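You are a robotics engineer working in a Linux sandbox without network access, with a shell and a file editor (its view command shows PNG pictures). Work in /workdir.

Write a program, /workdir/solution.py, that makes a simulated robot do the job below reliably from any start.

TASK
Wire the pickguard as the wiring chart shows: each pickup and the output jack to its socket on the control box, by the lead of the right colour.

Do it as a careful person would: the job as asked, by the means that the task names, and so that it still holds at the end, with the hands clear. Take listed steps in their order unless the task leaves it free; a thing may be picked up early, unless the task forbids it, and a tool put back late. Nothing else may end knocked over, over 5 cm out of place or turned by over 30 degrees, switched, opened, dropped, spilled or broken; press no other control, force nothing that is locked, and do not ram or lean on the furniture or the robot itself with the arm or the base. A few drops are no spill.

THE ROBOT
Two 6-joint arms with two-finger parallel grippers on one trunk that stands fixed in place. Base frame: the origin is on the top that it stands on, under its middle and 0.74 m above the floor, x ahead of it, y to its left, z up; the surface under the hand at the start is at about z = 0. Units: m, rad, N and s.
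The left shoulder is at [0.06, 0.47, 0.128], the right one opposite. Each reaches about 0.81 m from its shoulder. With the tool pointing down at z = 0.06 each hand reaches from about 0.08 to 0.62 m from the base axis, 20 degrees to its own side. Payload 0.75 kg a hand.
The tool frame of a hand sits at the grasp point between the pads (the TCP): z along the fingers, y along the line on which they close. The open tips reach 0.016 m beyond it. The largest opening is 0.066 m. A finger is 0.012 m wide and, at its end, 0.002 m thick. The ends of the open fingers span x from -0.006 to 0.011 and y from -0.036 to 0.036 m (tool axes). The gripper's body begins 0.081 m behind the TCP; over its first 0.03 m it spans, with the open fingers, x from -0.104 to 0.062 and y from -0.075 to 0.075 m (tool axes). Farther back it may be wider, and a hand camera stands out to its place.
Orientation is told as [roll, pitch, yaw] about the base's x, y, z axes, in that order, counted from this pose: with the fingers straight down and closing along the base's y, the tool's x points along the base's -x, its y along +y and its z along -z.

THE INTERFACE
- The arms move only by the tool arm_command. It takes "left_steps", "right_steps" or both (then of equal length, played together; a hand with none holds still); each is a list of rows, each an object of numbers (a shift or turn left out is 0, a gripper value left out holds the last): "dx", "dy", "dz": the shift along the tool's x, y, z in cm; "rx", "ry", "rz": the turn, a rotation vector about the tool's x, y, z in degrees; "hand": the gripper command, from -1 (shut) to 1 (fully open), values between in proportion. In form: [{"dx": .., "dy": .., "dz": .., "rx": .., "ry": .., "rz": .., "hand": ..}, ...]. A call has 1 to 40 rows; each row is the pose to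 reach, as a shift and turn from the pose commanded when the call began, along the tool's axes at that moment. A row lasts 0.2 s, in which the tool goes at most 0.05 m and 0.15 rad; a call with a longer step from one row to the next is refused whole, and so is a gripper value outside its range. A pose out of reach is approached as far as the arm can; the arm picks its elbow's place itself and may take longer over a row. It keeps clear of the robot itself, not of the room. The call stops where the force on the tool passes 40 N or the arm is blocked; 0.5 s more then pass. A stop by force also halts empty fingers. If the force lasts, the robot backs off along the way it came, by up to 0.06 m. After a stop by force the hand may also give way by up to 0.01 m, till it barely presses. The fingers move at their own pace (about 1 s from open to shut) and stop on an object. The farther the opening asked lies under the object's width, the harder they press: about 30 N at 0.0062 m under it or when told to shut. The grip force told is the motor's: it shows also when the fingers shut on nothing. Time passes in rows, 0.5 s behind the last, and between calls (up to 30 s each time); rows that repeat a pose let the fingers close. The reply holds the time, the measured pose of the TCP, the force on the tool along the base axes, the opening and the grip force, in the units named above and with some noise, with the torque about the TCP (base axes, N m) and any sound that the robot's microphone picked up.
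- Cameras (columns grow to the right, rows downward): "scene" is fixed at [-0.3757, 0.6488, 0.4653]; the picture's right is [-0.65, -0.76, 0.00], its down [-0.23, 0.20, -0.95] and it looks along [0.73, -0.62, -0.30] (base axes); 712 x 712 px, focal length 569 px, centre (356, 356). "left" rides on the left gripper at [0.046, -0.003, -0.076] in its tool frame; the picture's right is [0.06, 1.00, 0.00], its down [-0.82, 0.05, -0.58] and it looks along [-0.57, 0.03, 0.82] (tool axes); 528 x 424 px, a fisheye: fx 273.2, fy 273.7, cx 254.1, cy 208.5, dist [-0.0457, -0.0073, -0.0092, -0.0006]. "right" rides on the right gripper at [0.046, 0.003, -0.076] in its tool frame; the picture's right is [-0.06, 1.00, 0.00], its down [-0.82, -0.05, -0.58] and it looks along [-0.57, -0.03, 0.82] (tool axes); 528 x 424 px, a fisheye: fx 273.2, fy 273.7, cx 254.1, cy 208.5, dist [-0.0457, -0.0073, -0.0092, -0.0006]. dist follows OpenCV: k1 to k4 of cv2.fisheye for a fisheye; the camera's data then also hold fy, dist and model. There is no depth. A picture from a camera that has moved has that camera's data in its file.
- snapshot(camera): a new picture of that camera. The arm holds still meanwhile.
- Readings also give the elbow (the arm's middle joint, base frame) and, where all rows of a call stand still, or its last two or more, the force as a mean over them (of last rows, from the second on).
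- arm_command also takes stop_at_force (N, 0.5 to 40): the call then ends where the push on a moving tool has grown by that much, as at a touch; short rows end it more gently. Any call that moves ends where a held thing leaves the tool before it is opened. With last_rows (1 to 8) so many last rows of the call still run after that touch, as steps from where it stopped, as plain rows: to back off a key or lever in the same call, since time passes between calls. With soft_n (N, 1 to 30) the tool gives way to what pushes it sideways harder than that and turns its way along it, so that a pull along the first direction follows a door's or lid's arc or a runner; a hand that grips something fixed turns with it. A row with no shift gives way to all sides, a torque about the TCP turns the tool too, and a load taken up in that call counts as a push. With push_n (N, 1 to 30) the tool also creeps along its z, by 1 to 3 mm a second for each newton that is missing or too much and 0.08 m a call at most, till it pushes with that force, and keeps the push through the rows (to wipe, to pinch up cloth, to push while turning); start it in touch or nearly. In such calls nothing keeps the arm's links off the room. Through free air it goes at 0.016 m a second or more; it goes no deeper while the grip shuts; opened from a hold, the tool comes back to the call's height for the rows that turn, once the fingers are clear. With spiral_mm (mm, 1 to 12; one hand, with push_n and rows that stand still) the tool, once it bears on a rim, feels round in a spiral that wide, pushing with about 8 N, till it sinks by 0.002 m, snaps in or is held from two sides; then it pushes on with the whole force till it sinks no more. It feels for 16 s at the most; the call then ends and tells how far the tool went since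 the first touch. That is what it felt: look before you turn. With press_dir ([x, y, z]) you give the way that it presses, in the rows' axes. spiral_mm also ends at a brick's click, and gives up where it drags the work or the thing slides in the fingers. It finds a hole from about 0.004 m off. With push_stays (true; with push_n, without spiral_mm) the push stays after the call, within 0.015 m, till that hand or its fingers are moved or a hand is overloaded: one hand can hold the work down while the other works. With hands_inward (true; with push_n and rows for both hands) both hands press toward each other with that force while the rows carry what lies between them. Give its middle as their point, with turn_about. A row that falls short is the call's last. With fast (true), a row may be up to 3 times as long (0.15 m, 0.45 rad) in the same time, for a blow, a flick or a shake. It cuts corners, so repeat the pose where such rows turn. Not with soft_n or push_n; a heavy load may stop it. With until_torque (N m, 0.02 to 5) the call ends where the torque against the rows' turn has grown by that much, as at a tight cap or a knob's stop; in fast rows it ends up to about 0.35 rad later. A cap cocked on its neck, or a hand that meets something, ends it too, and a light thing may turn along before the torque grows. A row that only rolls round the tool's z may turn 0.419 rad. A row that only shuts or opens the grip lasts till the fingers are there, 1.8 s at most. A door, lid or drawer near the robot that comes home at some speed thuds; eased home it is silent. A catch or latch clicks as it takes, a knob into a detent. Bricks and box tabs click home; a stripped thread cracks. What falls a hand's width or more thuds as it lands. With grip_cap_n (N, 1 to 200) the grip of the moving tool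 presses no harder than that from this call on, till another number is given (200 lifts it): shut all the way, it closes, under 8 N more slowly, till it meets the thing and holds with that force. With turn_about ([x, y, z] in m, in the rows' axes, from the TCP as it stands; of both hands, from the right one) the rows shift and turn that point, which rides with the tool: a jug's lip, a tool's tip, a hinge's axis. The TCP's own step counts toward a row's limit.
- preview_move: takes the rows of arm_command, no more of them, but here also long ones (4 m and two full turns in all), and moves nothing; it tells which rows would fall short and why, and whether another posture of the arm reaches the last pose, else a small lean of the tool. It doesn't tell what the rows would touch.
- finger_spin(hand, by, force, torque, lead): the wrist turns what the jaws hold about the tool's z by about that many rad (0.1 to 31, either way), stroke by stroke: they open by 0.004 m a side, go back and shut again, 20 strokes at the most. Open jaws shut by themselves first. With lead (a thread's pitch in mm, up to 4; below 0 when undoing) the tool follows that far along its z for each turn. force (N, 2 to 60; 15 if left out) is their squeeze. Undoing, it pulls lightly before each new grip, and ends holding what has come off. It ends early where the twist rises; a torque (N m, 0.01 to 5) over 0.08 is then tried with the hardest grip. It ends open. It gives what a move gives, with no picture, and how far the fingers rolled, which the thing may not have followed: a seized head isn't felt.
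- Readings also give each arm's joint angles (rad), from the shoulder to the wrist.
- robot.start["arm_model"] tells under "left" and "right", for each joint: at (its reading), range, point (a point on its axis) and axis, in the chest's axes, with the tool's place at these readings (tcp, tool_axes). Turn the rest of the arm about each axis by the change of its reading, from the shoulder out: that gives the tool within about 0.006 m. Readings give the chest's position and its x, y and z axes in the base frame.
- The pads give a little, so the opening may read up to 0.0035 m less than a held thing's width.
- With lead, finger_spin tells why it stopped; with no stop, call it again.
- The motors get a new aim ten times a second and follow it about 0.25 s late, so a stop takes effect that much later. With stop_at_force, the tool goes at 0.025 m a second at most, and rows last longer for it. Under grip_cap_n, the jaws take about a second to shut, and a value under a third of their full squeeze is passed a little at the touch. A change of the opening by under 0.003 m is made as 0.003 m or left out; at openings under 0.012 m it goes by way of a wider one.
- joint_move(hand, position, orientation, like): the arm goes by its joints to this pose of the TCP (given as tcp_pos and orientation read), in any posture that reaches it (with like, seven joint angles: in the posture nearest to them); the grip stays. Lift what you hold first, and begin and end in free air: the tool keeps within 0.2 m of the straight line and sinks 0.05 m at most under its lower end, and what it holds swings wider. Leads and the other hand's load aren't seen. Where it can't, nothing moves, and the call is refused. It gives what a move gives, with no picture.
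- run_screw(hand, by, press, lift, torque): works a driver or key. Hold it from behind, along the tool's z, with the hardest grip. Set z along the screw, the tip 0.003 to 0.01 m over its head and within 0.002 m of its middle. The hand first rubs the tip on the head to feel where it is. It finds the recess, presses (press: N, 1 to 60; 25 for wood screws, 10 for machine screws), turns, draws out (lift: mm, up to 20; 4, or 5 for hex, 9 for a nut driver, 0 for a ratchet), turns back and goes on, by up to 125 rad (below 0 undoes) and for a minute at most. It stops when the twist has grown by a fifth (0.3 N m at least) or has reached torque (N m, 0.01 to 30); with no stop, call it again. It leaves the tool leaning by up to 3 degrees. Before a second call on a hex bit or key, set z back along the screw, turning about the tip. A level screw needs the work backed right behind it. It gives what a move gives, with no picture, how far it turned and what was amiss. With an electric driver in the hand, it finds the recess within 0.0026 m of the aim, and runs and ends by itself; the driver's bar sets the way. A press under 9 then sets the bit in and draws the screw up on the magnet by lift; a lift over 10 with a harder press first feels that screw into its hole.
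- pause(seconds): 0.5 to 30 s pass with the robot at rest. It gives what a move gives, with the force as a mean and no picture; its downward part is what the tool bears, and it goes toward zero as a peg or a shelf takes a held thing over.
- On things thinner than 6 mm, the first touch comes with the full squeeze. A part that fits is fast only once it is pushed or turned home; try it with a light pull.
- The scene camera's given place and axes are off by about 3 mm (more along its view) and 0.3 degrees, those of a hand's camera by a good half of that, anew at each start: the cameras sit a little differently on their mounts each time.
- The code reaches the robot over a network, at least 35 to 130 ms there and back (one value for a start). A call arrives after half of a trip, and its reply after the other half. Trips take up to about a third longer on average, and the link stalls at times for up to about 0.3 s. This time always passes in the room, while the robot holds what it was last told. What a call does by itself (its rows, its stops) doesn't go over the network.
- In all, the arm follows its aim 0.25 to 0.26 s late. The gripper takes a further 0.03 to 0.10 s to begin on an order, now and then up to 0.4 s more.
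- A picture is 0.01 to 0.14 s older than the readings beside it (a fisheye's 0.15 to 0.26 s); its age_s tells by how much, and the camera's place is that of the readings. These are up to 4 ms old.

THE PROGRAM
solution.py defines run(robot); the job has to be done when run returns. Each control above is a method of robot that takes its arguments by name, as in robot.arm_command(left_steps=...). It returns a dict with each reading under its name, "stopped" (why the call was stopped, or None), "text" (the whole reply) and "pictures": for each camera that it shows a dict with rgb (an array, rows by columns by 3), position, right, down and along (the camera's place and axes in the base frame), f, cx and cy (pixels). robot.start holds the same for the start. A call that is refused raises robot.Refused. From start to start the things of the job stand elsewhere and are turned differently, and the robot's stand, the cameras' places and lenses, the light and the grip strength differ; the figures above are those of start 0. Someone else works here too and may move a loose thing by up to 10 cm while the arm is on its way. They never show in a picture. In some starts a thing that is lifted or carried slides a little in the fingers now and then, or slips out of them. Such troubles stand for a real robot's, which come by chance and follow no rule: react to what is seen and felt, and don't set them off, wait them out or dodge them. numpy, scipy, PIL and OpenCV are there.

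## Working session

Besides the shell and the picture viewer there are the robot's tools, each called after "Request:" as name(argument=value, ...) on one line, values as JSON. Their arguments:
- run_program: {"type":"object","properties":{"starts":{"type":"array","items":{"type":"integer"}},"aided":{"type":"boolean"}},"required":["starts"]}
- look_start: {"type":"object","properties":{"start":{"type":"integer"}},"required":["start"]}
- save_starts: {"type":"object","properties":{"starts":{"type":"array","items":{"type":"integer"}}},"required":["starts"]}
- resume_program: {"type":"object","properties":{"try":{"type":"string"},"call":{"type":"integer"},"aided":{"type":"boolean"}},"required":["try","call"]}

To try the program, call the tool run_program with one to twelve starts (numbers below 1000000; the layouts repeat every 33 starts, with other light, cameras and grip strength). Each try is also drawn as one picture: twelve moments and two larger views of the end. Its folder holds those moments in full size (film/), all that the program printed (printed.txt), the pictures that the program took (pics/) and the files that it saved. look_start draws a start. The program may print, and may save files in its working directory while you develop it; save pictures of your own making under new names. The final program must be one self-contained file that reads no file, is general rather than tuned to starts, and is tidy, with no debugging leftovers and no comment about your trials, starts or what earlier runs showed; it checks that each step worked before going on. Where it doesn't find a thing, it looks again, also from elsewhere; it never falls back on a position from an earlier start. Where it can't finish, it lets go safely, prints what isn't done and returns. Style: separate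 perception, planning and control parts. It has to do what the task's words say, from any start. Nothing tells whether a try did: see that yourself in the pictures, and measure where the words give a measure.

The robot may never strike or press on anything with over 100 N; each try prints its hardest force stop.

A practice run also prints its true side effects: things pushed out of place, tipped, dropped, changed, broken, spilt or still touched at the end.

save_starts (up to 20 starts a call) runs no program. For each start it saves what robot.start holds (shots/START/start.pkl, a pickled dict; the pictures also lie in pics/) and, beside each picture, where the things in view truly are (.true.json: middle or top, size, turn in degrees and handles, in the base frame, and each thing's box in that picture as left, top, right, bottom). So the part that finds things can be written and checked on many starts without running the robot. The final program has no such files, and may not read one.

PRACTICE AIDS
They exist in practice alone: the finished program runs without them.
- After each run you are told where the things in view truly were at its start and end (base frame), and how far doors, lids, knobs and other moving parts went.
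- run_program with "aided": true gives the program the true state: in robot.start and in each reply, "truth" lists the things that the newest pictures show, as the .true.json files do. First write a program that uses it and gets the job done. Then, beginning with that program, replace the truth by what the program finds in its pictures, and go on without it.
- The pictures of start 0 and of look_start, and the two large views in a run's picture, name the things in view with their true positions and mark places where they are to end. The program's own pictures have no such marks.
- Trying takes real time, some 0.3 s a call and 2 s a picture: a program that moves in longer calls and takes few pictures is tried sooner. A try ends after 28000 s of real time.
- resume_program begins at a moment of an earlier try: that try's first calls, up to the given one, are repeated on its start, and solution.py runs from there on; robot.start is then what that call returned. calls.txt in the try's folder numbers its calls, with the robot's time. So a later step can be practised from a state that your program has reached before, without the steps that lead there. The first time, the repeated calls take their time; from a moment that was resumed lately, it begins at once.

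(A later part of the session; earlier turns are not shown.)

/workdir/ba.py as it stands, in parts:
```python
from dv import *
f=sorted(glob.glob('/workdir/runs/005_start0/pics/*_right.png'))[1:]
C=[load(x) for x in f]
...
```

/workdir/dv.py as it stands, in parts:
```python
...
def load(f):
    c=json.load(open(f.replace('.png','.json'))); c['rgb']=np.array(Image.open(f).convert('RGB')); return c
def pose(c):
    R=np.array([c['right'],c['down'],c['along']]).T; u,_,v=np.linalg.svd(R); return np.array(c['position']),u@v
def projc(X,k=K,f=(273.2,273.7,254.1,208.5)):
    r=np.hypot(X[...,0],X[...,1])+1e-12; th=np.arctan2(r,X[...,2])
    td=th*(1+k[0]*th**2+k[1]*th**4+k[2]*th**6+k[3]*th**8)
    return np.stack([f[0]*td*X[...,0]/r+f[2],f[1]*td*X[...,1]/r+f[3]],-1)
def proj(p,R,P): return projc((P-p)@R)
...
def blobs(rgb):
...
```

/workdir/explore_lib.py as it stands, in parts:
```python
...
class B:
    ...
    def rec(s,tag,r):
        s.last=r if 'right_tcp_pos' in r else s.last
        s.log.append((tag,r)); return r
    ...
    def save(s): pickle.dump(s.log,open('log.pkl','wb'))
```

Request:
run_program(starts=[0,3,5], aided=true)

```text
start 0: the program ran to its end; ended at 136 s after 139 calls; force stops 0; side effects: none; picture: runs/006_start0/film.png
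truly, at the start (base frame, m): white lead middle [0.28, 0.086, 0.002]; white plug middle [0.191, 0.035, 0.005], turned 108.0 degrees; white plug middle [0.178, 0.075, 0.005], turned 107.0 degrees; yellow lead middle [0.288, -0.111, 0.002]; yellow plug middle [0.226, -0.045, 0.005], turned 33.0 degrees; yellow plug middle [0.261, -0.022, 0.005], turned 33.0 degrees; blue lead middle [0.227, -0.23, 0.002]; blue plug middle [0.245, -0.151, 0.005], turned -27.0 degrees; blue plug middle [0.282, -0.17, 0.005], turned -27.0 degrees; red lead middle [0.277, -0.479, 0.002]; red plug middle [0.203, -0.461, 0.005], turned 60.0 degrees; red plug middle [0.224, -0.425, 0.005], turned 60.0 degrees; long tone bar middle [0.315, 0.37, 0.007], turned 0.0 degrees; bridge plate middle [0.435, 0.31, 0.01], turned 0.0 degrees; plate rest middle [0.435, 0.31, 0.004], turned -90.0 degrees; short tone bar middle [0.305, 0.33, 0.006], turned 0.0 degrees
truly, at the end (base frame, m): white lead middle [0.28, 0.086, 0.002]; white plug middle [0.191, 0.035, 0.005], turned 108.0 degrees; white plug middle [0.178, 0.075, 0.005], turned 107.0 degrees; yellow lead middle [0.288, -0.111, 0.002]; yellow plug middle [0.226, -0.045, 0.005], turned 33.0 degrees; yellow plug middle [0.261, -0.022, 0.005], turned 33.0 degrees; blue lead middle [0.227, -0.23, 0.002]; blue plug middle [0.245, -0.151, 0.005], turned -27.0 degrees; blue plug middle [0.282, -0.17, 0.005], turned -27.0 degrees; red lead middle [0.277, -0.479, 0.002]; red plug middle [0.203, -0.461, 0.005], turned 60.0 degrees; red plug middle [0.224, -0.425, 0.005], turned 60.0 degrees; finger brace middle [0.295, 0.255, 0.005], turned -2.0 degrees; finger brace middle [0.29, 0.29, 0.005], turned 0.0 degrees; long tone bar middle [0.315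, 0.37, 0.007], turned 0.0 degrees; bridge plate middle [0.435, 0.31, 0.01], turned 0.0 degrees
-0.15  0.16] err [ 0.7 -0.9  1.5] [0.2 0.2 0.1] F [10.5, 10.1, 2.4] t 16.7 None []
go right [ 0.33 -0.15  0.12] err [1.2 0.1 1.4] [ 0.3 -0.3 -0.4] F [8.1, 9.9, 0.4] t 21.5 None []
go right [ 0.35 -0.3   0.12] err [-1.7  0.4  0.6] [ 0.4  0.1 -0.2] F [8.4, 5.1, -0.3] t 24.3 None []
go right [ 0.38 -0.42  0.12] err [-0.3  2.2  0.6] [ 0.8 -0.   0.1] F [4.9, 2.2, 0.5] t 26.2 None []
go right [ 0.42 -0.3   0.16] err [-1.7 -0.5  1.9] [ 0.1 -0.4  0.1] F [-8.4, -3.6, -3.4] t 28.5 None []
go right [ 0.44 -0.2   0.16] err [ 0.7 -2.4 -0.8] [-0.6  0.1 -0.3] F [-10.1, -7.6, -4.1] t 30.6 None []
go right [ 0.33 -0.2   0.15] err [ 3.3 -0.1 -4.6] [-0.6  0.3  0.5] F [7.5, 7.3, 0.0] t 34.2 None []
go right [ 0.3  -0.2   0.12] err [-0.6  0.5  1.4] [ 0.2 -0.2  0. ] F [7.7, 6.0, 0.2] t 37.7 None []
go right [ 0.3  -0.2   0.12] err [-1.7 -1.   3. ] [ 0.7 -0.5  0.1] F [-5.6, -7.9, -2.5] t 40.1 None []
go right [ 0.3  -0.2   0.12] err [ 1.7  0.  -4.2] [-1.   0.6 -0.1] F [4.0, 7.4, -0.4] t 42.0 None []
go right [ 0.3  -0.2   0.15] err [-2.1  0.3  4.3] [ 0.8 -0.7  0.3] F [-6.6, -5.8, -2.1] t 44.2 None []
go right [ 0.25 -0.2   0.05] err [ 0.   1.3 -4.6] [-0.6  0.4 -0.2] F [6.7, 8.1, -2.9] t 45.8 None []
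go right [ 0.2  -0.35  0.05] err [0.7 2.4 5. ] [ 0.9 -0.6  0.1] F [5.9, 3.9, -1.0] t 47.5 None []
go right [ 0.2  -0.1   0.05] err [ 0.6 -6.9 -2.4] [-0.4  0.1  0. ] F [-2.5, -9.2, -0.3] t 49.9 None []
go right [ 0.3  -0.2   0.12] err [-1.8  1.4 -7.7] [-1.1  1.1 -0.3] F [0.7, 1.5, -5.3] t 51.6 None []
go right [ 0.36  -0.2    0.075] err [-2.  -1.3  8.2] [ 0.9 -0.5  0.3] F [-5.8, -6.6, 0.6] t 53.0 None []
go right [ 0.25 -0.4   0.25] err [-3.1  1.8 -1.9] [ 0.8 -0.4 -0.1] F [1.1, 1.5, -4.8] t 115.8 None []
go left [0.3 0.2 0.2] err [-2.1  1.4 -1.6] [ 0.6 -0.   0.5] F [-3.1, 3.4, -0.8] t 118.0 None []
go left [0.3  0.05 0.2 ] err [ 0.8  0.8 -0.6] [ 0.2 -0.2 -0.6] F [-6.9, 12.6, -6.3] t 120.3 None []
go left [ 0.3  -0.03  0.15] err [-0.4 -2.2  2. ] [-0.2 -0.   0.3] F [-6.8, 15.2, -5.3] t 122.2 None []
go left [0.36 0.   0.1 ] err [  1.9  -0.3 -10. ] [ 0.8  0.5 -0.4] F [11.4, -17.5, 1.5] t 124.2 None []
go left [0.38 0.1  0.12] err [-1.4 -1.1 -0.7] [-0.3  0.1  0.2] F [10.8, -12.7, 1.3] t 127.9 None []
go left [0.42 0.05 0.16] err [-0.9  2.1  8.6] [-0.8 -0.2  0.1] F [-7.5, 9.6, -3.0] t 130.2 None []
go left [0.2 0.1 0.1] err [ 1.4  0.  -5.7] [ 0.6 -0.3 -0.2] F [5.0, -11.4, -0.7] t 134.2 None []
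go left [0.2  0.   0.06] err [1.5 1.3 6.5] [-0.2 -0.3  0.2] F [-3.8, 12.4, -1.1] t 136.2 None []

start 3: the program ran to its end; ended at 132 s after 139 calls; force stops 0; side effects: none; picture: runs/006_start3/film.png
truly, at the start (base frame, m): white lead middle [0.37, 0.106, 0.002]; white plug middle [0.274, 0.069, 0.005], turned 99.0 degrees; white plug middle [0.267, 0.11, 0.005], turned 99.0 degrees; yellow lead middle [0.233, -0.151, 0.002]; yellow plug middle [0.244, -0.059, 0.005], turned -20.0 degrees; yellow plug middle [0.283, -0.073, 0.005], turned -20.0 degrees; blue lead middle [0.258, -0.385, 0.002]; blue plug middle [0.216, -0.316, 0.005], turned 16.0 degrees; blue plug middle [0.257, -0.304, 0.005], turned 16.0 degrees; red lead middle [0.405, -0.521, 0.002]; red plug middle [0.331, -0.536, 0.005], turned 85.0 degrees; red plug middle [0.334, -0.495, 0.005], turned 85.0 degrees; bracing leaflet middle [0.633, 0.545, 0.133], turned -90.0 degrees; long tone bar middle [0.315, 0.32, 0.007], turned 0.0 degrees; bridge plate middle [0.435, 0.26, 0.01], turned 0.0 degrees; short tone bar middle [0.305, 0.28, 0.006], turned 0.0 degrees
truly, at the end (base frame, m): white lead middle [0.37, 0.106, 0.002]; white plug middle [0.274, 0.069, 0.005], turned 99.0 degrees; white plug middle [0.267, 0.11, 0.005], turned 99.0 degrees; yellow lead middle [0.233, -0.151, 0.002]; yellow plug middle [0.244, -0.059, 0.005], turned -20.0 degrees; yellow plug middle [0.283, -0.073, 0.005], turned -20.0 degrees; blue lead middle [0.258, -0.385, 0.002]; blue plug middle [0.216, -0.316, 0.005], turned 16.0 degrees; blue plug middle [0.257, -0.304, 0.005], turned 16.0 degrees; red lead middle [0.405, -0.521, 0.002]; red plug middle [0.331, -0.536, 0.005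], turned 85.0 degrees; red plug middle [0.334, -0.495, 0.005], turned 85.0 degrees; finger brace middle [0.295, 0.205, 0.005], turned -2.0 degrees; finger brace middle [0.29, 0.24, 0.005], turned 0.0 degrees; short tone bar middle [0.305, 0.28, 0.006], turned 0.0 degrees; long tone bar middle [0.315, 0.32, 0.007], turned 0.0 degrees
4  -0.15  0.16] err [-2.7 -3.4  3.9] [0.5 0.2 0.3] F [11.2, 10.9, 2.9] t 16.3 None []
go right [ 0.33 -0.15  0.12] err [2.2 3.6 1.1] [-0.1 -0.3 -1. ] F [6.7, 7.8, -0.7] t 21.0 None []
go right [ 0.35 -0.3   0.12] err [ 2.2 -1.  -0.6] [ 0.5 -0.2  0.5] F [8.8, 5.5, 0.7] t 23.7 None []
go right [ 0.38 -0.42  0.12] err [-2.7  1.4  0.5] [ 0.4  0.1 -0.2] F [9.3, 1.5, 0.3] t 25.6 None []
go right [ 0.42 -0.3   0.16] err [-1.8 -1.   1.2] [ 0.1 -0.1 -0.2] F [-9.7, -4.7, -4.0] t 27.9 None []
go right [ 0.44 -0.2   0.16] err [-2.1 -1.5  1.7] [-0.3  0.   0.3] F [-10.3, -8.3, -4.6] t 30.0 None []
go right [ 0.33 -0.2   0.15] err [ 4.6  1.8 -6.2] [-0.9  0.2  0.2] F [9.2, 9.2, 1.5] t 33.5 None []
go right [ 0.3  -0.2   0.12] err [0.6 0.1 1.1] [ 0.5 -0.4  0.1] F [8.2, 6.1, 0.8] t 37.0 None []
go right [ 0.3  -0.2   0.12] err [-2.3 -1.7  3.7] [ 0.6 -0.4 -0.2] F [-5.9, -9.0, -2.7] t 39.3 None []
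go right [ 0.3  -0.2   0.12] err [ 2.3  1.7 -3.1] [-0.6  0.6 -0.1] F [5.4, 8.5, 0.2] t 41.2 None []
go right [ 0.3  -0.2   0.15] err [-3.2 -2.6  2. ] [ 0.3 -0.7  0.1] F [-8.0, -5.7, -3.3] t 43.3 None []
go right [ 0.25 -0.2   0.05] err [ 3.   5.7 -0.7] [-0.2  0.5  0.2] F [4.7, 6.9, -0.1] t 44.8 None []
go right [ 0.2  -0.35  0.05] err [0.9 1.  2.6] [ 0.8 -0.5 -0.1] F [5.4, 6.2, -2.3] t 46.7 None []
go right [ 0.2  -0.1   0.05] err [-1.5 -7.3 -4.9] [-0.6 -0.1 -0.1] F [-2.9, -8.6, -0.4] t 49.0 None []
go right [ 0.3  -0.2   0.12] err [-1.4  2.4 -7.6] [-1.1  1.2 -0.1] F [-0.2, 0.5, -7.4] t 50.6 None []
go right [ 0.36  -0.2    0.075] err [-2.6  1.9  9.8] [ 0.8 -0.5  0.1] F [-4.0, -4.5, 0.5] t 52.0 None []
go right [ 0.25 -0.4   0.25] err [-0.3  1.3 -5. ] [ 0.8 -0.1 -0.1] F [1.6, 0.8, -5.6] t 112.1 None []
go left [0.3 0.2 0.2] err [ 0.6  2.5 -1.5] [0.6 0.2 0.3] F [-5.2, 5.1, -2.5] t 114.2 None []
go left [0.3  0.05 0.2 ] err [ 1.6  0.9 -0.6] [-0.2 -0.6 -0.5] F [-7.1, 11.7, -5.1] t 116.5 None []
go left [ 0.3  -0.03  0.15] err [ 4.5 -1.1  1.6] [ 0.1 -0.1  0.9] F [-7.8, 17.3, -5.2] t 118.4 None []
go left [0.36 0.   0.1 ] err [ -1.9  -0.9 -14.8] [ 1.2  1.  -0.6] F [13.6, -21.1, 0.9] t 120.3 None []
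go left [0.38 0.1  0.12] err [-0.9 -1.8  3.1] [-0.4 -0.   0.3] F [10.6, -13.0, 0.8] t 123.8 None []
go left [0.42 0.05 0.16] err [-1.5  3.  11.5] [-0.9 -0.5  0.1] F [-12.2, 13.3, -5.1] t 126.3 None []
go left [0.2 0.1 0.1] err [ 2.4  1.4 -6.2] [ 1.   0.  -0.3] F [4.4, -9.3, 0.0] t 130.2 None []
go left [0.2  0.   0.06] err [-0.4  0.7  6.3] [-1.1 -0.7  0.2] F [-3.4, 12.4, -1.0] t 132.1 None []

start 5: the program ran to its end; ended at 130 s after 139 calls; force stops 0; side effects: none; picture: runs/006_start5/film.png
truly, at the start (base frame, m): white lead middle [0.365, 0.164, 0.002]; white plug middle [0.285, 0.099, 0.005], turned 117.0 degrees; white plug middle [0.266, 0.136, 0.005], turned 117.0 degrees; yellow lead middle [0.15, -0.097, 0.002]; yellow plug middle [0.196, -0.016, 0.005], turned -17.0 degrees; blue lead middle [0.209, -0.319, 0.002]; blue plug middle [0.21, -0.238, 0.005], turned -15.0 degrees; blue plug middle [0.25, -0.249, 0.005], turned -15.0 degrees; red lead middle [0.298, -0.533, 0.002]; red plug middle [0.223, -0.546, 0.005], turned 84.0 degrees; red plug middle [0.228, -0.504, 0.005], turned 84.0 degrees; bracing leaflet middle [0.583, 0.545, 0.133], turned -90.0 degrees; long tone bar middle [0.265, 0.32, 0.007], turned 0.0 degrees; bridge plate middle [0.385, 0.26, 0.01], turned 0.0 degrees; plate rest middle [0.385, 0.26, 0.004], turned -90.0 degrees; wiring chart middle [0.584, -0.21, 0.133], turned -90.0 degrees
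truly, at the end (base frame, m): white lead middle [0.365, 0.164, 0.002]; white plug middle [0.285, 0.099, 0.005], turned 117.0 degrees; white plug middle [0.266, 0.136, 0.005], turned 117.0 degrees; yellow lead middle [0.15, -0.097, 0.002]; yellow plug middle [0.156, -0.004, 0.005], turned -17.0 degrees; yellow plug middle [0.196, -0.016, 0.005], turned -17.0 degrees; blue lead middle [0.209, -0.319, 0.002]; blue plug middle [0.21, -0.238, 0.005], turned -15.0 degrees; blue plug middle [0.25, -0.249, 0.005], turned -15.0 degrees; red lead middle [0.298, -0.533, 0.002]; red plug middle [0.223, -0.546, 0.005], turned 84.0 degrees; red plug middle [0.228, -0.504, 0.005], turned 84.0 degrees; finger brace middle [0.245, 0.205, 0.005], turned -2.0 degrees; finger brace middle [0.24, 0.24, 0.005], turned 0.0 degrees; short tone bar middle [0.255, 0.28, 0.006], turned 0.0 degrees; bridge plate middle [0.385, 0.26, 0.01], turned 0.0 degrees
5  0.16] err [ 0.9 -1.2  3.3] [0.4 0.1 0.2] F [8.4, 7.7, -0.2] t 16.3 None []
go right [ 0.33 -0.15  0.12] err [ 0.2 -0.1  0.7] [ 0.1 -0.2 -0.7] F [6.5, 7.3, -1.0] t 21.0 None []
go right [ 0.35 -0.3   0.12] err [-0.7  0.1  1.5] [ 0.5 -0.2  0.2] F [3.2, 2.4, -2.1] t 23.8 None []
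go right [ 0.38 -0.42  0.12] err [-1.8  2.6  0.5] [ 0.5  0.2 -0.2] F [-0.7, -0.2, -0.6] t 25.8 None []
go right [ 0.42 -0.3   0.16] err [-1.9 -3.6  1.2] [ 0.  -0.3 -0.1] F [-8.0, -4.1, -4.3] t 28.1 None []
go right [ 0.44 -0.2   0.16] err [ 1.9 -1.2  1.6] [-0.3 -0.2 -0. ] F [-9.7, -7.0, -4.4] t 30.1 None []
go right [ 0.33 -0.2   0.15] err [ 2.3  2.  -6.5] [-0.7  0.4  0.6] F [8.6, 7.0, 0.2] t 33.6 None []
go right [ 0.3  -0.2   0.12] err [-1.3  1.2  0.8] [0.  0.  0.3] F [7.5, 5.6, 0.2] t 37.0 None []
go right [ 0.3  -0.2   0.12] err [-1.5 -2.6  4.4] [ 0.7 -0.3 -0.4] F [-5.1, -9.1, -1.3] t 39.3 None []
go right [ 0.3  -0.2   0.12] err [ 0.8  1.8 -4.5] [-0.6  0.4  0. ] F [4.8, 9.0, -1.0] t 41.1 None []
go right [ 0.3  -0.2   0.15] err [-1.5 -1.3  4.7] [ 0.4 -0.9  0.1] F [-6.6, -7.1, -2.3] t 43.2 None []
go right [ 0.25 -0.2   0.05] err [ 4.5  1.3 -3.7] [-0.4  0.8 -0.3] F [5.7, 7.6, -2.8] t 44.6 None []
go right [ 0.2  -0.35  0.05] err [-2.4  2.9  3. ] [ 0.7 -0.9  0. ] F [5.8, 6.3, -1.5] t 46.5 None []
go right [ 0.2  -0.1   0.05] err [-1.3 -6.6 -3.3] [-0.4 -0.2  0.3] F [-1.8, -8.6, 0.0] t 48.8 None []
go right [ 0.3  -0.2   0.12] err [-1.2 -1.1 -8.5] [-1.   1.2 -0.2] F [0.8, 0.7, -6.3] t 50.4 None []
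go right [ 0.36  -0.2    0.075] err [-0.1 -0.4  7.6] [ 0.9 -0.2 -0.3] F [-6.2, -6.5, -0.2] t 51.7 None []
go right [ 0.25 -0.4   0.25] err [ 0.2 -1.4 -1. ] [ 0.9 -0.2  0. ] F [1.2, 0.3, -3.4] t 110.2 None []
go left [0.3 0.2 0.2] err [-0.9  3.8  0. ] [0.6 0.2 0.5] F [-6.0, 6.4, -3.6] t 112.4 None []
go left [0.3  0.05 0.2 ] err [ 0.  -3.   0.4] [-0.2 -0.4 -0.5] F [-6.3, 13.7, -5.4] t 114.6 None []
go left [ 0.3  -0.03  0.15] err [ 2.1 -0.9  1.6] [ 0.3 -0.   0.5] F [-7.8, 17.7, -3.3] t 116.5 None []
go left [0.36 0.   0.1 ] err [ -1.4  -0.6 -14.4] [ 0.8  0.6 -0.7] F [12.9, -19.2, 1.3] t 118.4 None []
go left [0.38 0.1  0.12] err [ 0.  -1.1  3.1] [-0.2  0.3  0.3] F [11.3, -12.4, 0.6] t 121.8 None []
go left [0.42 0.05 0.16] err [ 0.6  3.1 10. ] [-0.9 -0.6  0.5] F [-10.7, 11.4, -6.0] t 124.0 None []
go left [0.2 0.1 0.1] err [-0.3  0.6 -6.4] [ 1.  -0.1 -0.7] F [5.4, -11.9, -0.1] t 127.9 None []
go left [0.2  0.   0.06] err [0.9 2.3 7.3] [-0.9 -0.3 -0. ] F [-2.6, 12.3, -1.2] t 129.8 None []
```

```bash
cd /workdir; cat > kin.py <<'E'
import numpy as np
from scipy.spatial.transform import Rotation as Rot
R0=np.diag([-1.,1,-1])
def oR(o): return Rot.from_euler('xyz',o).as_matrix()@R0
IDX=[0,1,3,4,5,6]
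class Kin:
    def __init__(s,start,h):
        m=start['arm_model'][h]; c=np.array([0,0,0.128])
        s.at=np.array(m['at'])[IDX]; s.pt=np.array(m['point'])[IDX]+c; a=np.array(m['axis'])[IDX]; s.ax=a/np.linalg.norm(a,axis=1)[:,None]
        s.tcp=np.array(m['tcp'])+c; u,_,v=np.linalg.svd(np.array(m['tool_axes']).T); s.R=u@v
    def fk(s,q,full=False):
        R=np.eye(3);t=np.zeros(3);A=[];P=[]
        for i in range(6):
            A.append(R@s.ax[i]);P.append(R@s.pt[i]+t)
            r=Rot.from_rotvec(s.ax[i]*(q[i]-s.at[i])).as_matrix()
            t=t+R@(s.pt[i]-r@s.pt[i]);R=R@r
        p=R@s.tcp+t
        if full:
            A=np.array(A);P=np.array(P)
            return p,R@s.R,np.vstack([np.cross(A,p-P).T,A.T]),A,P
        return p,R@s.R
    def ik(s,p,R,q):
        q=np.array(q,float)
        for _ in range(20):
            p0,Rm,J,_,_=s.fk(q,True); e=np.r_[p-p0,Rot.from_matrix(R@Rm.T).as_rotvec()]
            q=q+np.linalg.solve(J.T@J+1e-8*np.eye(6),J.T@e)
            if np.abs(e).max()<1e-7: break
        return q
E
python3 - <<'E'
import pickle,numpy as np,sys
sys.path.insert(0,'/workdir')
from kin import *
np.set_printoptions(precision=1,suppress=True,linewidth=200)
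st=pickle.load(open('shots/0/start.pkl','rb')); k=Kin(st,'right')
L=pickle.load(open('runs/006_start0/log.pkl','rb'))
e=[]
for t,r in L:
    if 'right_tcp_pos' in r:
        p,R=k.fk(np.array(r['right_joint angles'])[IDX]); e.append(np.r_[p-r['right_tcp_pos'],Rot.from_matrix(R@oR(r['right_orientation']).T).as_rotvec()]*1000)
e=np.array(e); print('fk err mean',e.mean(0),'sd',e.std(0))
prev=None
for t,r in L:
    if t[0]=='step':
        if prev is None or 1:
            q=np.array(r['right_joint angles'])[IDX]
            if prev is None: q0=np.array(last['right_joint angles'])[IDX]; pc,Rc=k.fk(q0); p0=np.array(last['right_tcp_pos'])
            d=np.zeros(3); d['xyz'.index(t[1][1])]=t[2]/100; pc=pc+R0@d
            qc=k.ik(pc,Rc,q0); prev=1
            print(t[1],t[2],'cmd',(qc-q0)*1000,'lag',(qc-q)*1000,'tcp',(np.array(r['right_tcp_pos'])-p0)*1000)
    if 'right_tcp_pos' in r: last=r
E
```

```text
fk err mean [ 0.1 -0.   0.  -0.  -0.  -0. ] sd [0.3 0.2 0.3 0.9 1.1 1.1]
dx -0.2 cmd [-3.3  4.4 -6.5  0.1  2.1 -3.3] lag [-3.3 -6.6  7.5  0.1  3.1  0.7] tcp [ 3.3  2.9 -0.6]
dx -0.2 cmd [ -6.7   8.9 -13.    0.1   4.2  -6.7] lag [-2.7 -9.1  6.   0.1  5.2  0.3] tcp [ 5.3  2.8 -1.6]
dx -0.2 cmd [ -9.9  13.4 -19.6   0.2   6.3 -10. ] lag [-3.9 -7.6  6.4  0.2  7.3 -3. ] tcp [ 6.9  3.7 -1.5]
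dx -0.2 cmd [-13.2  17.9 -26.2   0.2   8.4 -13.2] lag [ -4.2 -10.1   9.8   0.2   6.4  -1.2] tcp [10.   4.  -1.2]
dx -0.2 cmd [-16.4  22.4 -32.9   0.3  10.6 -16.5] lag [-5.4 -9.6  9.1  0.3  6.6 -4.5] tcp [11.3  4.4 -1.2]
dx -0.2 cmd [-19.7  26.9 -39.6   0.3  12.8 -19.7] lag [-5.7 -8.1  7.4  0.3  5.8 -3.7] tcp [13.2  3.8 -0.7]
dx 0.2 cmd [-16.4  22.4 -32.9   0.3  10.6 -16.5] lag [ -2.4 -12.6  16.1   0.3   3.6   1.5] tcp [13.4  3.8 -0.8]
dx 0.2 cmd [-13.2  17.9 -26.2   0.2   8.4 -13.2] lag [  0.8 -17.1  20.8   0.2   1.4   2.8] tcp [13.3  3.7 -0.9]
dx 0.2 cmd [ -9.9  13.4 -19.6   0.2   6.3 -10. ] lag [  4.1 -21.6  23.4   0.2   0.3   4. ] tcp [12.4  3.5 -2. ]
dx 0.2 cmd [ -6.7   8.9 -13.    0.1   4.2  -6.7] lag [  2.3 -26.1  25.    0.1   0.2   4.3] tcp [10.   3.7 -3.6]
dx 0.2 cmd [-3.3  4.4 -6.5  0.1  2.1 -3.3] lag [  2.7 -30.6  26.5   0.1  -1.9   3.7] tcp [ 7.6  3.9 -5. ]
dx 0.2 cmd [0. 0. 0. 0. 0. 0.] lag [  0. -33.  24.   0.   0.   4.] tcp [ 4.9  4.  -7.1]
dx 0.2 cmd [ 3.4 -4.4  6.4 -0.1 -2.   3.4] lag [  2.4 -34.4  21.4  -0.1   1.    3.4] tcp [ 2.9  3.1 -7.9]
dx 0.2 cmd [ 6.8 -8.8 12.8 -0.1 -4.1  6.8] lag [  3.8 -34.8  20.8  -0.1   1.9   4.8] tcp [ 1.2  3.1 -8.7]
dx 0.2 cmd [ 10.2 -13.2  19.2  -0.2  -6.1  10.2] lag [  2.2 -32.2  19.2  -0.2   1.9   3.2] tcp [-1.7  2.9 -8.1]
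dx 0.2 cmd [ 13.6 -17.6  25.5  -0.2  -8.   13.6] lag [  1.6 -33.6  21.5  -0.2  -0.    3.6] tcp [-3.4  3.2 -7.4]
dx 0.2 cmd [ 17.1 -22.   31.8  -0.3 -10.   17.1] lag [  3.1 -34.   22.8  -0.3   2.    3.1] tcp [-4.7  3.3 -7.9]
dx 0.2 cmd [ 20.6 -26.3  38.   -0.3 -11.9  20.6] lag [  1.6 -33.3  20.   -0.3   3.1   3.6] tcp [-7.5  3.2 -7.7]
dx -0.2 cmd [ 17.1 -22.   31.8  -0.3 -10.   17.1] lag [ -1.9 -27.   12.8  -0.3   5.    0.1] tcp [-7.7  3.1 -7.5]
dx -0.2 cmd [ 13.6 -17.6  25.5  -0.2  -8.   13.6] lag [ -5.4 -22.6   9.5  -0.2   7.   -3.4] tcp [-7.2  3.8 -6.8]
dx -0.2 cmd [ 10.2 -13.2  19.2  -0.2  -6.1  10.2] lag [ -4.8 -18.2   7.2  -0.2   6.9  -3.8] tcp [-5.2  3.5 -5.8]
dx -0.2 cmd [ 6.8 -8.8 12.8 -0.1 -4.1  6.8] lag [ -5.2 -13.8   3.8  -0.1   8.9  -3.2] tcp [-3.4  3.7 -4.7]
dx -0.2 cmd [ 3.4 -4.4  6.4 -0.1 -2.   3.4] lag [-4.6 -9.4  6.4 -0.1 10.  -3.6] tcp [-1.1  4.  -2.9]
dx -0.2 cmd [0. 0. 0. 0. 0. 0.] lag [-3. -7.  5.  0. 10. -2.] tcp [ 1.4  3.2 -1.7]
dy -0.2 cmd [-3.8 -4.   5.8  0.1 -1.8 -3.8] lag [ -3.8 -11.   10.8   0.1   8.2   0.2] tcp [ 2.5  2.2 -1.9]
dy -0.2 cmd [-7.5 -7.9 11.5  0.2 -3.5 -7.6] lag [ -5.5 -14.9  16.5   0.2   6.5  -2.6] tcp [ 3.   1.6 -1.9]
dy -0.2 cmd [-11.3 -11.8  17.2   0.2  -5.2 -11.5] lag [ -4.3 -18.8  20.2   0.2   4.8  -0.5] tcp [ 4.1 -0.6 -2.4]
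dy -0.2 cmd [-15.2 -15.7  22.8   0.3  -6.9 -15.4] lag [ -4.2 -22.7  20.8   0.3   3.1  -1.4] tcp [ 3.6 -2.5 -3.8]
dy -0.2 cmd [-19.  -19.6  28.4   0.4  -8.6 -19.3] lag [ -3.  -26.6  21.4   0.4   1.4  -1.3] tcp [ 3.5 -5.1 -5.1]
dy -0.2 cmd [-22.9 -23.5  33.9   0.5 -10.3 -23.2] lag [ -4.9 -30.5  19.9   0.5   1.7  -2.2] tcp [ 2.7 -6.9 -6.7]
dy 0.2 cmd [-19.  -19.6  28.4   0.4  -8.6 -19.3] lag [  1.  -26.6  14.4   0.4   4.4   3.7] tcp [ 3.1 -7.3 -6.7]
dy 0.2 cmd [-15.2 -15.7  22.8   0.3  -6.9 -15.4] lag [  2.8 -22.7   8.8   0.3   6.1   3.6] tcp [ 2.9 -7.  -6.6]
dy 0.2 cmd [-11.3 -11.8  17.2   0.2  -5.2 -11.5] lag [  2.7 -18.8   6.2   0.2   7.8   4.5] tcp [ 2.7 -5.1 -5.9]
dy 0.2 cmd [-7.5 -7.9 11.5  0.2 -3.5 -7.6] lag [  1.5 -14.9   6.5   0.2   8.5   3.4] tcp [ 2.8 -2.3 -4.2]
dy 0.2 cmd [-3.8 -4.   5.8  0.1 -1.8 -3.8] lag [  2.2 -11.    3.8   0.1  10.2   3.2] tcp [ 2.7 -0.7 -3.1]
dy 0.2 cmd [0. 0. 0. 0. 0. 0.] lag [ 2. -9.  7.  0.  8.  4.] tcp [ 3.1  2.3 -1.7]
dy 0.2 cmd [ 3.7  4.  -5.8 -0.1  1.8  3.8] lag [ 0.7 -8.   8.2 -0.1  6.8  1.8] tcp [ 2.8  4.5 -1.3]
dy 0.2 cmd [  7.4   8.  -11.7  -0.2   3.6   7.5] lag [  2.4 -10.    9.3  -0.2   6.6   4.5] tcp [ 3.7  5.7 -1.2]
dy 0.2 cmd [ 11.1  12.  -17.5  -0.2   5.5  11.3] lag [ 3.1 -9.   8.5 -0.2  6.5  4.3] tcp [ 3.4  8.  -0.9]
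dy 0.2 cmd [ 14.8  16.  -23.5  -0.3   7.3  15. ] lag [  0.8 -12.    9.5  -0.3   7.3   3. ] tcp [ 3.5 10.4 -1.7]
dy 0.2 cmd [ 18.4  20.1 -29.5  -0.4   9.2  18.6] lag [ 4.4 -7.9  6.5 -0.4  9.2  4.6] tcp [ 3.9 11.4 -1.5]
dy 0.2 cmd [ 22.   24.2 -35.5  -0.5  11.1  22.3] lag [ 3.  -7.8  4.5 -0.5 11.1  5.3] tcp [ 3.3 13.2 -1.8]
dy -0.2 cmd [ 18.4  20.1 -29.5  -0.4   9.2  18.6] lag [ -0.6 -11.9  10.5  -0.4   9.2   1.6] tcp [ 3.2 13.5 -1.8]
dy -0.2 cmd [ 14.8  16.  -23.5  -0.3   7.3  15. ] lag [ -4.2 -16.   16.5  -0.3   7.3  -2. ] tcp [ 3.3 13.5 -1.8]
dy -0.2 cmd [ 11.1  12.  -17.5  -0.2   5.5  11.3] lag [ -2.9 -20.   22.5  -0.2   5.5  -2.7] tcp [ 4.2 12.  -1.9]
dy -0.2 cmd [  7.4   8.  -11.7  -0.2   3.6   7.5] lag [ -4.6 -24.   23.3  -0.2   3.6  -2.5] tcp [ 3.8 10.5 -3.1]
dy -0.2 cmd [ 3.7  4.  -5.8 -0.1  1.8  3.8] lag [ -4.3 -28.   22.2  -0.1   1.8  -1.2] tcp [ 3.1  7.3 -5.4]
dy -0.2 cmd [0. 0. 0. 0. 0. 0.] lag [ -3. -32.  19.   0.   1.  -2.] tcp [ 2.7  4.4 -7.5]
dz -0.2 cmd [-0.  -2.7 -3.4 -0.   6.1  0.1] lag [ -3.  -34.7  15.6  -0.    9.1  -1.9] tcp [ 2.7  4.3 -7.4]
dz -0.2 cmd [-0.  -5.3 -6.8 -0.1 12.2  0.1] lag [ -3.  -33.3  12.2  -0.1  10.2  -1.9] tcp [ 2.3  4.2 -6.1]
dz -0.2 cmd [ -0.   -8.  -10.3  -0.1  18.3   0.2] lag [ -3.  -31.    8.7  -0.1  11.3  -1.8] tcp [ 1.7  3.5 -4.5]
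dz -0.2 cmd [ -0.  -10.5 -13.9  -0.1  24.4   0.2] lag [ -3.  -31.5   5.1  -1.1  11.4  -1.8] tcp [ 0.8  2.9 -3.4]
dz -0.2 cmd [ -0.  -13.1 -17.4  -0.1  30.5   0.3] lag [ -3.  -32.1   4.6  -1.1   9.5  -1.7] tcp [ 0.7  2.8 -1.4]
dz -0.2 cmd [ -0.  -15.6 -21.1  -0.1  36.6   0.4] lag [ -3.  -31.6   4.9  -1.1   8.6  -1.6] tcp [0.8 2.9 0.7]
dz 0.2 cmd [ -0.  -13.1 -17.4  -0.1  30.5   0.3] lag [ -3.  -29.1  10.6  -1.1   2.5  -1.7] tcp [1.  3.  1.1]
dz 0.2 cmd [ -0.  -10.5 -13.9  -0.1  24.4   0.2] lag [ -3.  -26.5  14.1  -1.1   1.4   0.2] tcp [1.8 3.4 1.4]
dz 0.2 cmd [ -0.   -8.  -10.3  -0.1  18.3   0.2] lag [ -3.  -24.   17.7  -1.1  -1.7   0.2] tcp [2.3 4.2 1.2]
dz 0.2 cmd [-0.  -5.3 -6.8 -0.1 12.2  0.1] lag [ -3.  -21.3  21.2  -1.1   3.2   0.1] tcp [3.9 5.2 1.3]
dz 0.2 cmd [-0.  -2.7 -3.4 -0.   6.1  0.1] lag [ -3.  -18.7  20.6  -1.    4.1   0.1] tcp [4.2 5.6 0.5]
dz 0.2 cmd [0. 0. 0. 0. 0. 0.] lag [ -3. -16.  24.  -1.   0.   0.] tcp [4.4 5.7 0.4]
dz 0.2 cmd [ 0.   2.7  3.4  0.  -6.1 -0.1] lag [ -3.  -13.3  24.4  -1.   -3.1  -0.1] tcp [ 4.4  5.6 -0.5]
dz 0.2 cmd [  0.    5.5   6.7   0.1 -12.2  -0.1] lag [ -3.  -10.5  20.7  -0.9  -0.2  -0.1] tcp [ 3.9  5.4 -2.2]
dz 0.2 cmd [  0.    8.3   9.9   0.1 -18.2  -0.2] lag [-3.  -9.7 23.9 -0.9 -1.2 -0.2] tcp [ 4.3  5.6 -3.4]
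dz 0.2 cmd [  0.   11.1  13.2   0.1 -24.3  -0.2] lag [-3.  -7.9 20.2 -0.9  1.7 -0.2] tcp [ 4.1  5.1 -5.7]
dz 0.2 cmd [  0.   14.   16.3   0.1 -30.3  -0.3] lag [ -3.  -11.   23.3  -0.9   0.7  -0.3] tcp [ 4.3  5.6 -8.1]
dz 0.2 cmd [  0.   16.9  19.5   0.2 -36.4  -0.4] lag [ -3.  -11.1  26.5  -0.8  -3.4  -0.4] tcp [ 4.9  6.  -9.5]
dz -0.2 cmd [  0.   14.   16.3   0.1 -30.3  -0.3] lag [ -3.  -14.   21.3  -0.9   3.7  -0.3] tcp [  4.7   5.7 -10. ]
dz -0.2 cmd [  0.   11.1  13.2   0.1 -24.3  -0.2] lag [ -3.  -16.9  18.2  -0.9   6.7  -0.2] tcp [  4.1   5.3 -10.1]
dz -0.2 cmd [  0.    8.3   9.9   0.1 -18.2  -0.2] lag [ -3.  -19.7  14.9  -0.9   8.8  -0.2] tcp [  3.2   4.6 -10.1]
dz -0.2 cmd [  0.    5.5   6.7   0.1 -12.2  -0.1] lag [ -3.  -22.5  11.7  -0.9   7.8  -0.1] tcp [  2.5   3.8 -10.1]
dz -0.2 cmd [ 0.   2.7  3.4  0.  -6.1 -0.1] lag [ -3.  -25.3   8.4  -1.    6.9  -0.1] tcp [ 1.8  2.9 -9.8]
dz -0.2 cmd [0. 0. 0. 0. 0. 0.] lag [ -1. -28.   7.  -1.   8.   2.] tcp [ 1.4  2.4 -9.5]
```

```bash
cd /workdir; cat > ba2.py <<'E'
from dv import *
from kin import *
P,_=pickle.load(open('ba.pkl','rb'))
# to board frame: origin under socket N
u=P[10]-P[16]; yaw=np.arctan2(-u[0],u[1]); Rb=Rot.from_euler('z',yaw).as_matrix()
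P=(P-[P[13,0],P[13,1],0])@Rb; print(np.degrees(yaw))
V=[]
for run,s in [('005_start0',0),('006_start0',0),('006_start3',3),('006_start5',5)]:
    L=pickle.load(open(f'runs/{run}/log.pkl','rb')); prev={}
    for t,r in L:
        if t=='snap':
            (h,c),=r['pictures'].items()
            V.append(dict(run=run,s=s,h=h,c=c,q=np.array(last[h+'_joint angles'])[IDX],qprev=np.array(last2[h+'_joint angles'])[IDX],tcp=np.array(last[h+'_tcp_pos']),o=last[h+'_orientation'],det=blobs(c['rgb']),pose=pose(c)))
        else:
            last2=last if 'last' in dir() else r
            last=r
rng=np.random.default_rng(0)
def score(v,p,R):
    uv=projc(np.einsum('mnj,mjk->mnk',P[None]-p[:,None],R)); s=0
    for D,u,w in ((v['det'][0],uv[:,:10],1),(v['det'][1],uv[:,10:],2)):
        if len(D): s=s+w*np.exp(-np.linalg.norm(D[None,:,None]-u[:,None],axis=3).min(1)**2/2/16).sum(1)
    return s+np.zeros(len(p))
def search(v,p,R,sp,sr,n=20000):
    for k in range(4):
        ps=p+rng.normal(0,1,(n,3))*sp; Rs=Rot.from_rotvec(rng.normal(0,sr,(n,3))).as_matrix()@R
        s=score(v,ps,Rs); j=s.argmax(); p,R=ps[j],Rs[j]; sp=np.array(sp)*0.35; sr*=0.35; n=3000
    return p,R,s[j]
board={}
for v in V:
    if v['s'] not in board:
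        best=None
        for dx in (0,-0.05):
          for dy in (0,-0.05):
            t=np.array([0.401+dx,-0.174+dy,0]); p,R=v['pose']
            r=search(v,Rb.T@(p-t),Rb.T@R,(0.015,0.015,0.004),0.03,40000)
            if best is None or r[2]>best[2]: best=r
        print(v['s'],best[2])
        Rw=v['pose'][1]@best[1].T; yw=Rot.from_matrix(Rw).as_rotvec()[2]; Rw=Rot.from_euler('z',yw).as_matrix()
        board[v['s']]=(v['pose'][0]-Rw@best[0],Rw); board[v['s']][0][2]=0; print(board[v['s']][0],np.degrees(yw))
    t,Rw=board[v['s']]; p,R=v['pose']; v['prior']=(Rw.T@(p-t),Rw.T@R)
    p,R,sc=search(v,*v['prior'],(0.008,0.008,0.005),0.035); v['cur']=(p,R); v['sc']=sc
def assoc(v,thr):
    uv=proj(*v['cur'],P); out=[]
    for k in range(len(P)):
        D=v['det'][0] if k<10 else v['det'][1]
        if len(D):
            e=np.linalg.norm(D-uv[k],axis=1); j=e.argmin()
            if e[j]<thr: out.append((k,D[j]))
    return out
for thr in [5,3,2,1.5,1.2,1.2,1.2]:
    for v in V:
        o=assoc(v,thr); v['obs']=o
        if len(o)<3: continue
        k=[a for a,b in o];U=np.array([b for a,b in o]); p,R=v['cur']
        f=lambda x:np.r_[(proj(p+x[:3],Rot.from_rotvec(x[3:]).as_matrix()@R,P[k])-U).ravel()/0.2,x[:3]/0.01,x[3:]/0.05]
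        s=least_squares(f,np.zeros(6),loss='soft_l1',x_scale=0.01); v['cur']=(p+s.x[:3],Rot.from_rotvec(s.x[3:]).as_matrix()@R); v['r']=np.abs(s.fun[:-6]).mean()*0.2
    for k in range(len(P)):
        o=[(v['cur'],b) for v in V if len(v['obs'])>=6 for a,b in v['obs'] if a==k]
        s=least_squares(lambda x:np.concatenate([proj(*c,x)-b for c,b in o])/0.2,P[k],loss='soft_l1',x_scale=0.001); P[k]=s.x
print(P*1000)
print([(len(v['obs']),round(v.get('r',0),2)) for v in V])
pickle.dump((P,V,board),open('ba2.pkl','wb'))
E
time python3 ba2.py 2>&1 | sed 's/np.float64//g'
```

```text
-1.6749759167247686
0 12.455049118599387
[ 0.4029 -0.1771  0.    ] -1.326468568722825
3 2.9996645672990643
[ 0.4149 -0.2247  0.    ] -2.9745064464007585
5 4.87044697145849
[ 0.3351 -0.2143  0.    ] 2.0328046345787616
[[ -54.1677  204.2038   27.646 ]
 [ -62.507   114.6227   27.6352]
 [ -55.0322   25.1547   27.5995]
 [ -55.6475  -64.1868   27.5821]
 [ -31.4584 -144.6868   27.4829]
 [  54.3523 -139.618    27.4802]
 [  75.2288  -59.4048   26.4416]
 [  74.3915   28.0433   26.9153]
 [  16.9021  189.6986   27.0956]
 [  92.7897  201.3899   26.8232]
 [  -0.2919  165.7512   40.0239]
 [  -0.1792  112.7133   39.8659]
 [  -0.0961   59.7629   39.8117]
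 [  -0.0467   -0.0035   39.8007]
 [  -0.0743  -33.8591   39.8441]
 [  -0.1191  -67.6208   39.8964]
 [  -0.0849 -101.3325   39.8581]
 [   0.0759 -192.5131   39.66  ]]
[(9, (0.11)), (13, (0.08)), (11, (0.06)), (12, (0.05)), (7, (0.06)), (8, (0.03)), (10, (0.04)), (5, (0.04)), (3, (0.0)), (7, (0.11)), (6, (0.14)), (5, (0.08)), (8, (0.06)), (7, (0.11)), (8, (0.08)), (5, (0.03)), (3, (0.0)), (0, 0), (4, (0.16)), (8, (0.12)), (8, (0.06)), (10, (0.08)), (10, (0.08)), (12, (0.08)), (9, (0.11)), (10, (0.07)), (6, (0.08)), (9, (0.04)), (7, (0.09)), (6, (0.1)), (4, (0.16)), (4, (0.21)), (10, (0.08)), (8, (0.06)), (8, (0.05)), (10, (0.09)), (8, (0.03)), (8, (0.04)), (10, (0.09)), (10, (0.12)), (7, (0.04)), (9, (0.09)), (9, (0.09)), (9, (0.05)), (7, (0.04)), (6, (0.11)), (8, (0.08)), (9, (0.05)), (6, (0.07)), (4, (0.02)), (5, (0.07)), (10, (0.05)), (7, (0.11)), (3, (0.0)), (4, (0.04)), (3, (0.0)), (3, (0.0)), (5, (0.04)), (4, (0.09)), (6, (0.09)), (5, (0.04)), (5, (0.03)), (3, (0.02)), (5, (0.11)), (4, (0.08)), (5, (0.08)), (5, (0.08)), (5, (0.06)), (3, (0.0)), (6, (0.03)), (1, 0), (3, (0.0)), (3, (0.0)), (3, (0.0)), (2, 0), (5, (0.05)), (6, (0.1)), (5, (0.05)), (5, (0.05)), (2, 0), (5, (0.04)), (4, (0.03)), (5, (0.16)), (3, (0.0)), (4, (0.04)), (3, (0.0)), (3, (0.0)), (5, (0.02)), (3, (0.0)), (3, (0.0)), (3, (0.0)), (4, (0.05)), (2, (0.72)), (6, (0.11)), (6, (0.08)), (6, (0.02)), (3, (0.0)), (4, (0.1)), (5, (0.07)), (5, (0.09)), (6, (0.05)), (4, (0.01)), (5, (0.13)), (6, (0.13)), (7, (0.05)), (2, 0), (3, (0.0)), (4, (0.05)), (5, (0.12)), (3, (0.0)), (4, (0.04)), (4, (0.01)), (3, (0.0)), (0, 0), (6, (0.03)), (3, (0.0)), (3, (0.0)), (4, (0.03)), (3, (0.0)), (3, (0.0)), (3, (0.0))]
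real	1m36.650s
user	1m17.686s
sys	0m16.906s
```

```bash
cd /workdir; cat > mos.py <<'E'
from dv import *
P,V,board=pickle.load(open('ba2.pkl','rb'))
V=[v for v in V if v['s']==0 and len(v['obs'])>=7]
# finger mask from median darkness
M={h:np.median([v['c']['rgb'].max(2) for v in V if v['h']==h],0)<90 for h in ['right','left']}
M={h:cv2.dilate(m.astype(np.uint8),np.ones((15,15))) for h,m in M.items()}
def mosaic(z,res=0.00025):
    xs=np.arange(0.115,-0.085,-res); ys=np.arange(0.23,-0.225,-res); X,Y=np.meshgrid(xs,ys,indexing='ij'); G=np.stack([X,Y,X*0+z],-1)
    acc=0;W=0
    for v in V:
        p,R=v['cur']; uv=proj(p,R,G).astype(np.float32); im=cv2.remap(v['c']['rgb'],uv[...,0],uv[...,1],cv2.INTER_CUBIC)
        ok=cv2.remap(1-M[v['h']],uv[...,0],uv[...,1],cv2.INTER_NEAREST)*(np.hypot(uv[...,0]-254,uv[...,1]-208)<250)
        d=np.linalg.norm(G-p,axis=2); w=ok*((p[2]-z)/d**2)**8
        acc=acc+im*w[...,None];W=W+w
    return (acc/(W[...,None]+1e-9)).astype(np.uint8)
a=mosaic(0.0275); Image.fromarray(a).save('v/mos.png')
E
python3 mos.py
```

```text
(no output)
```

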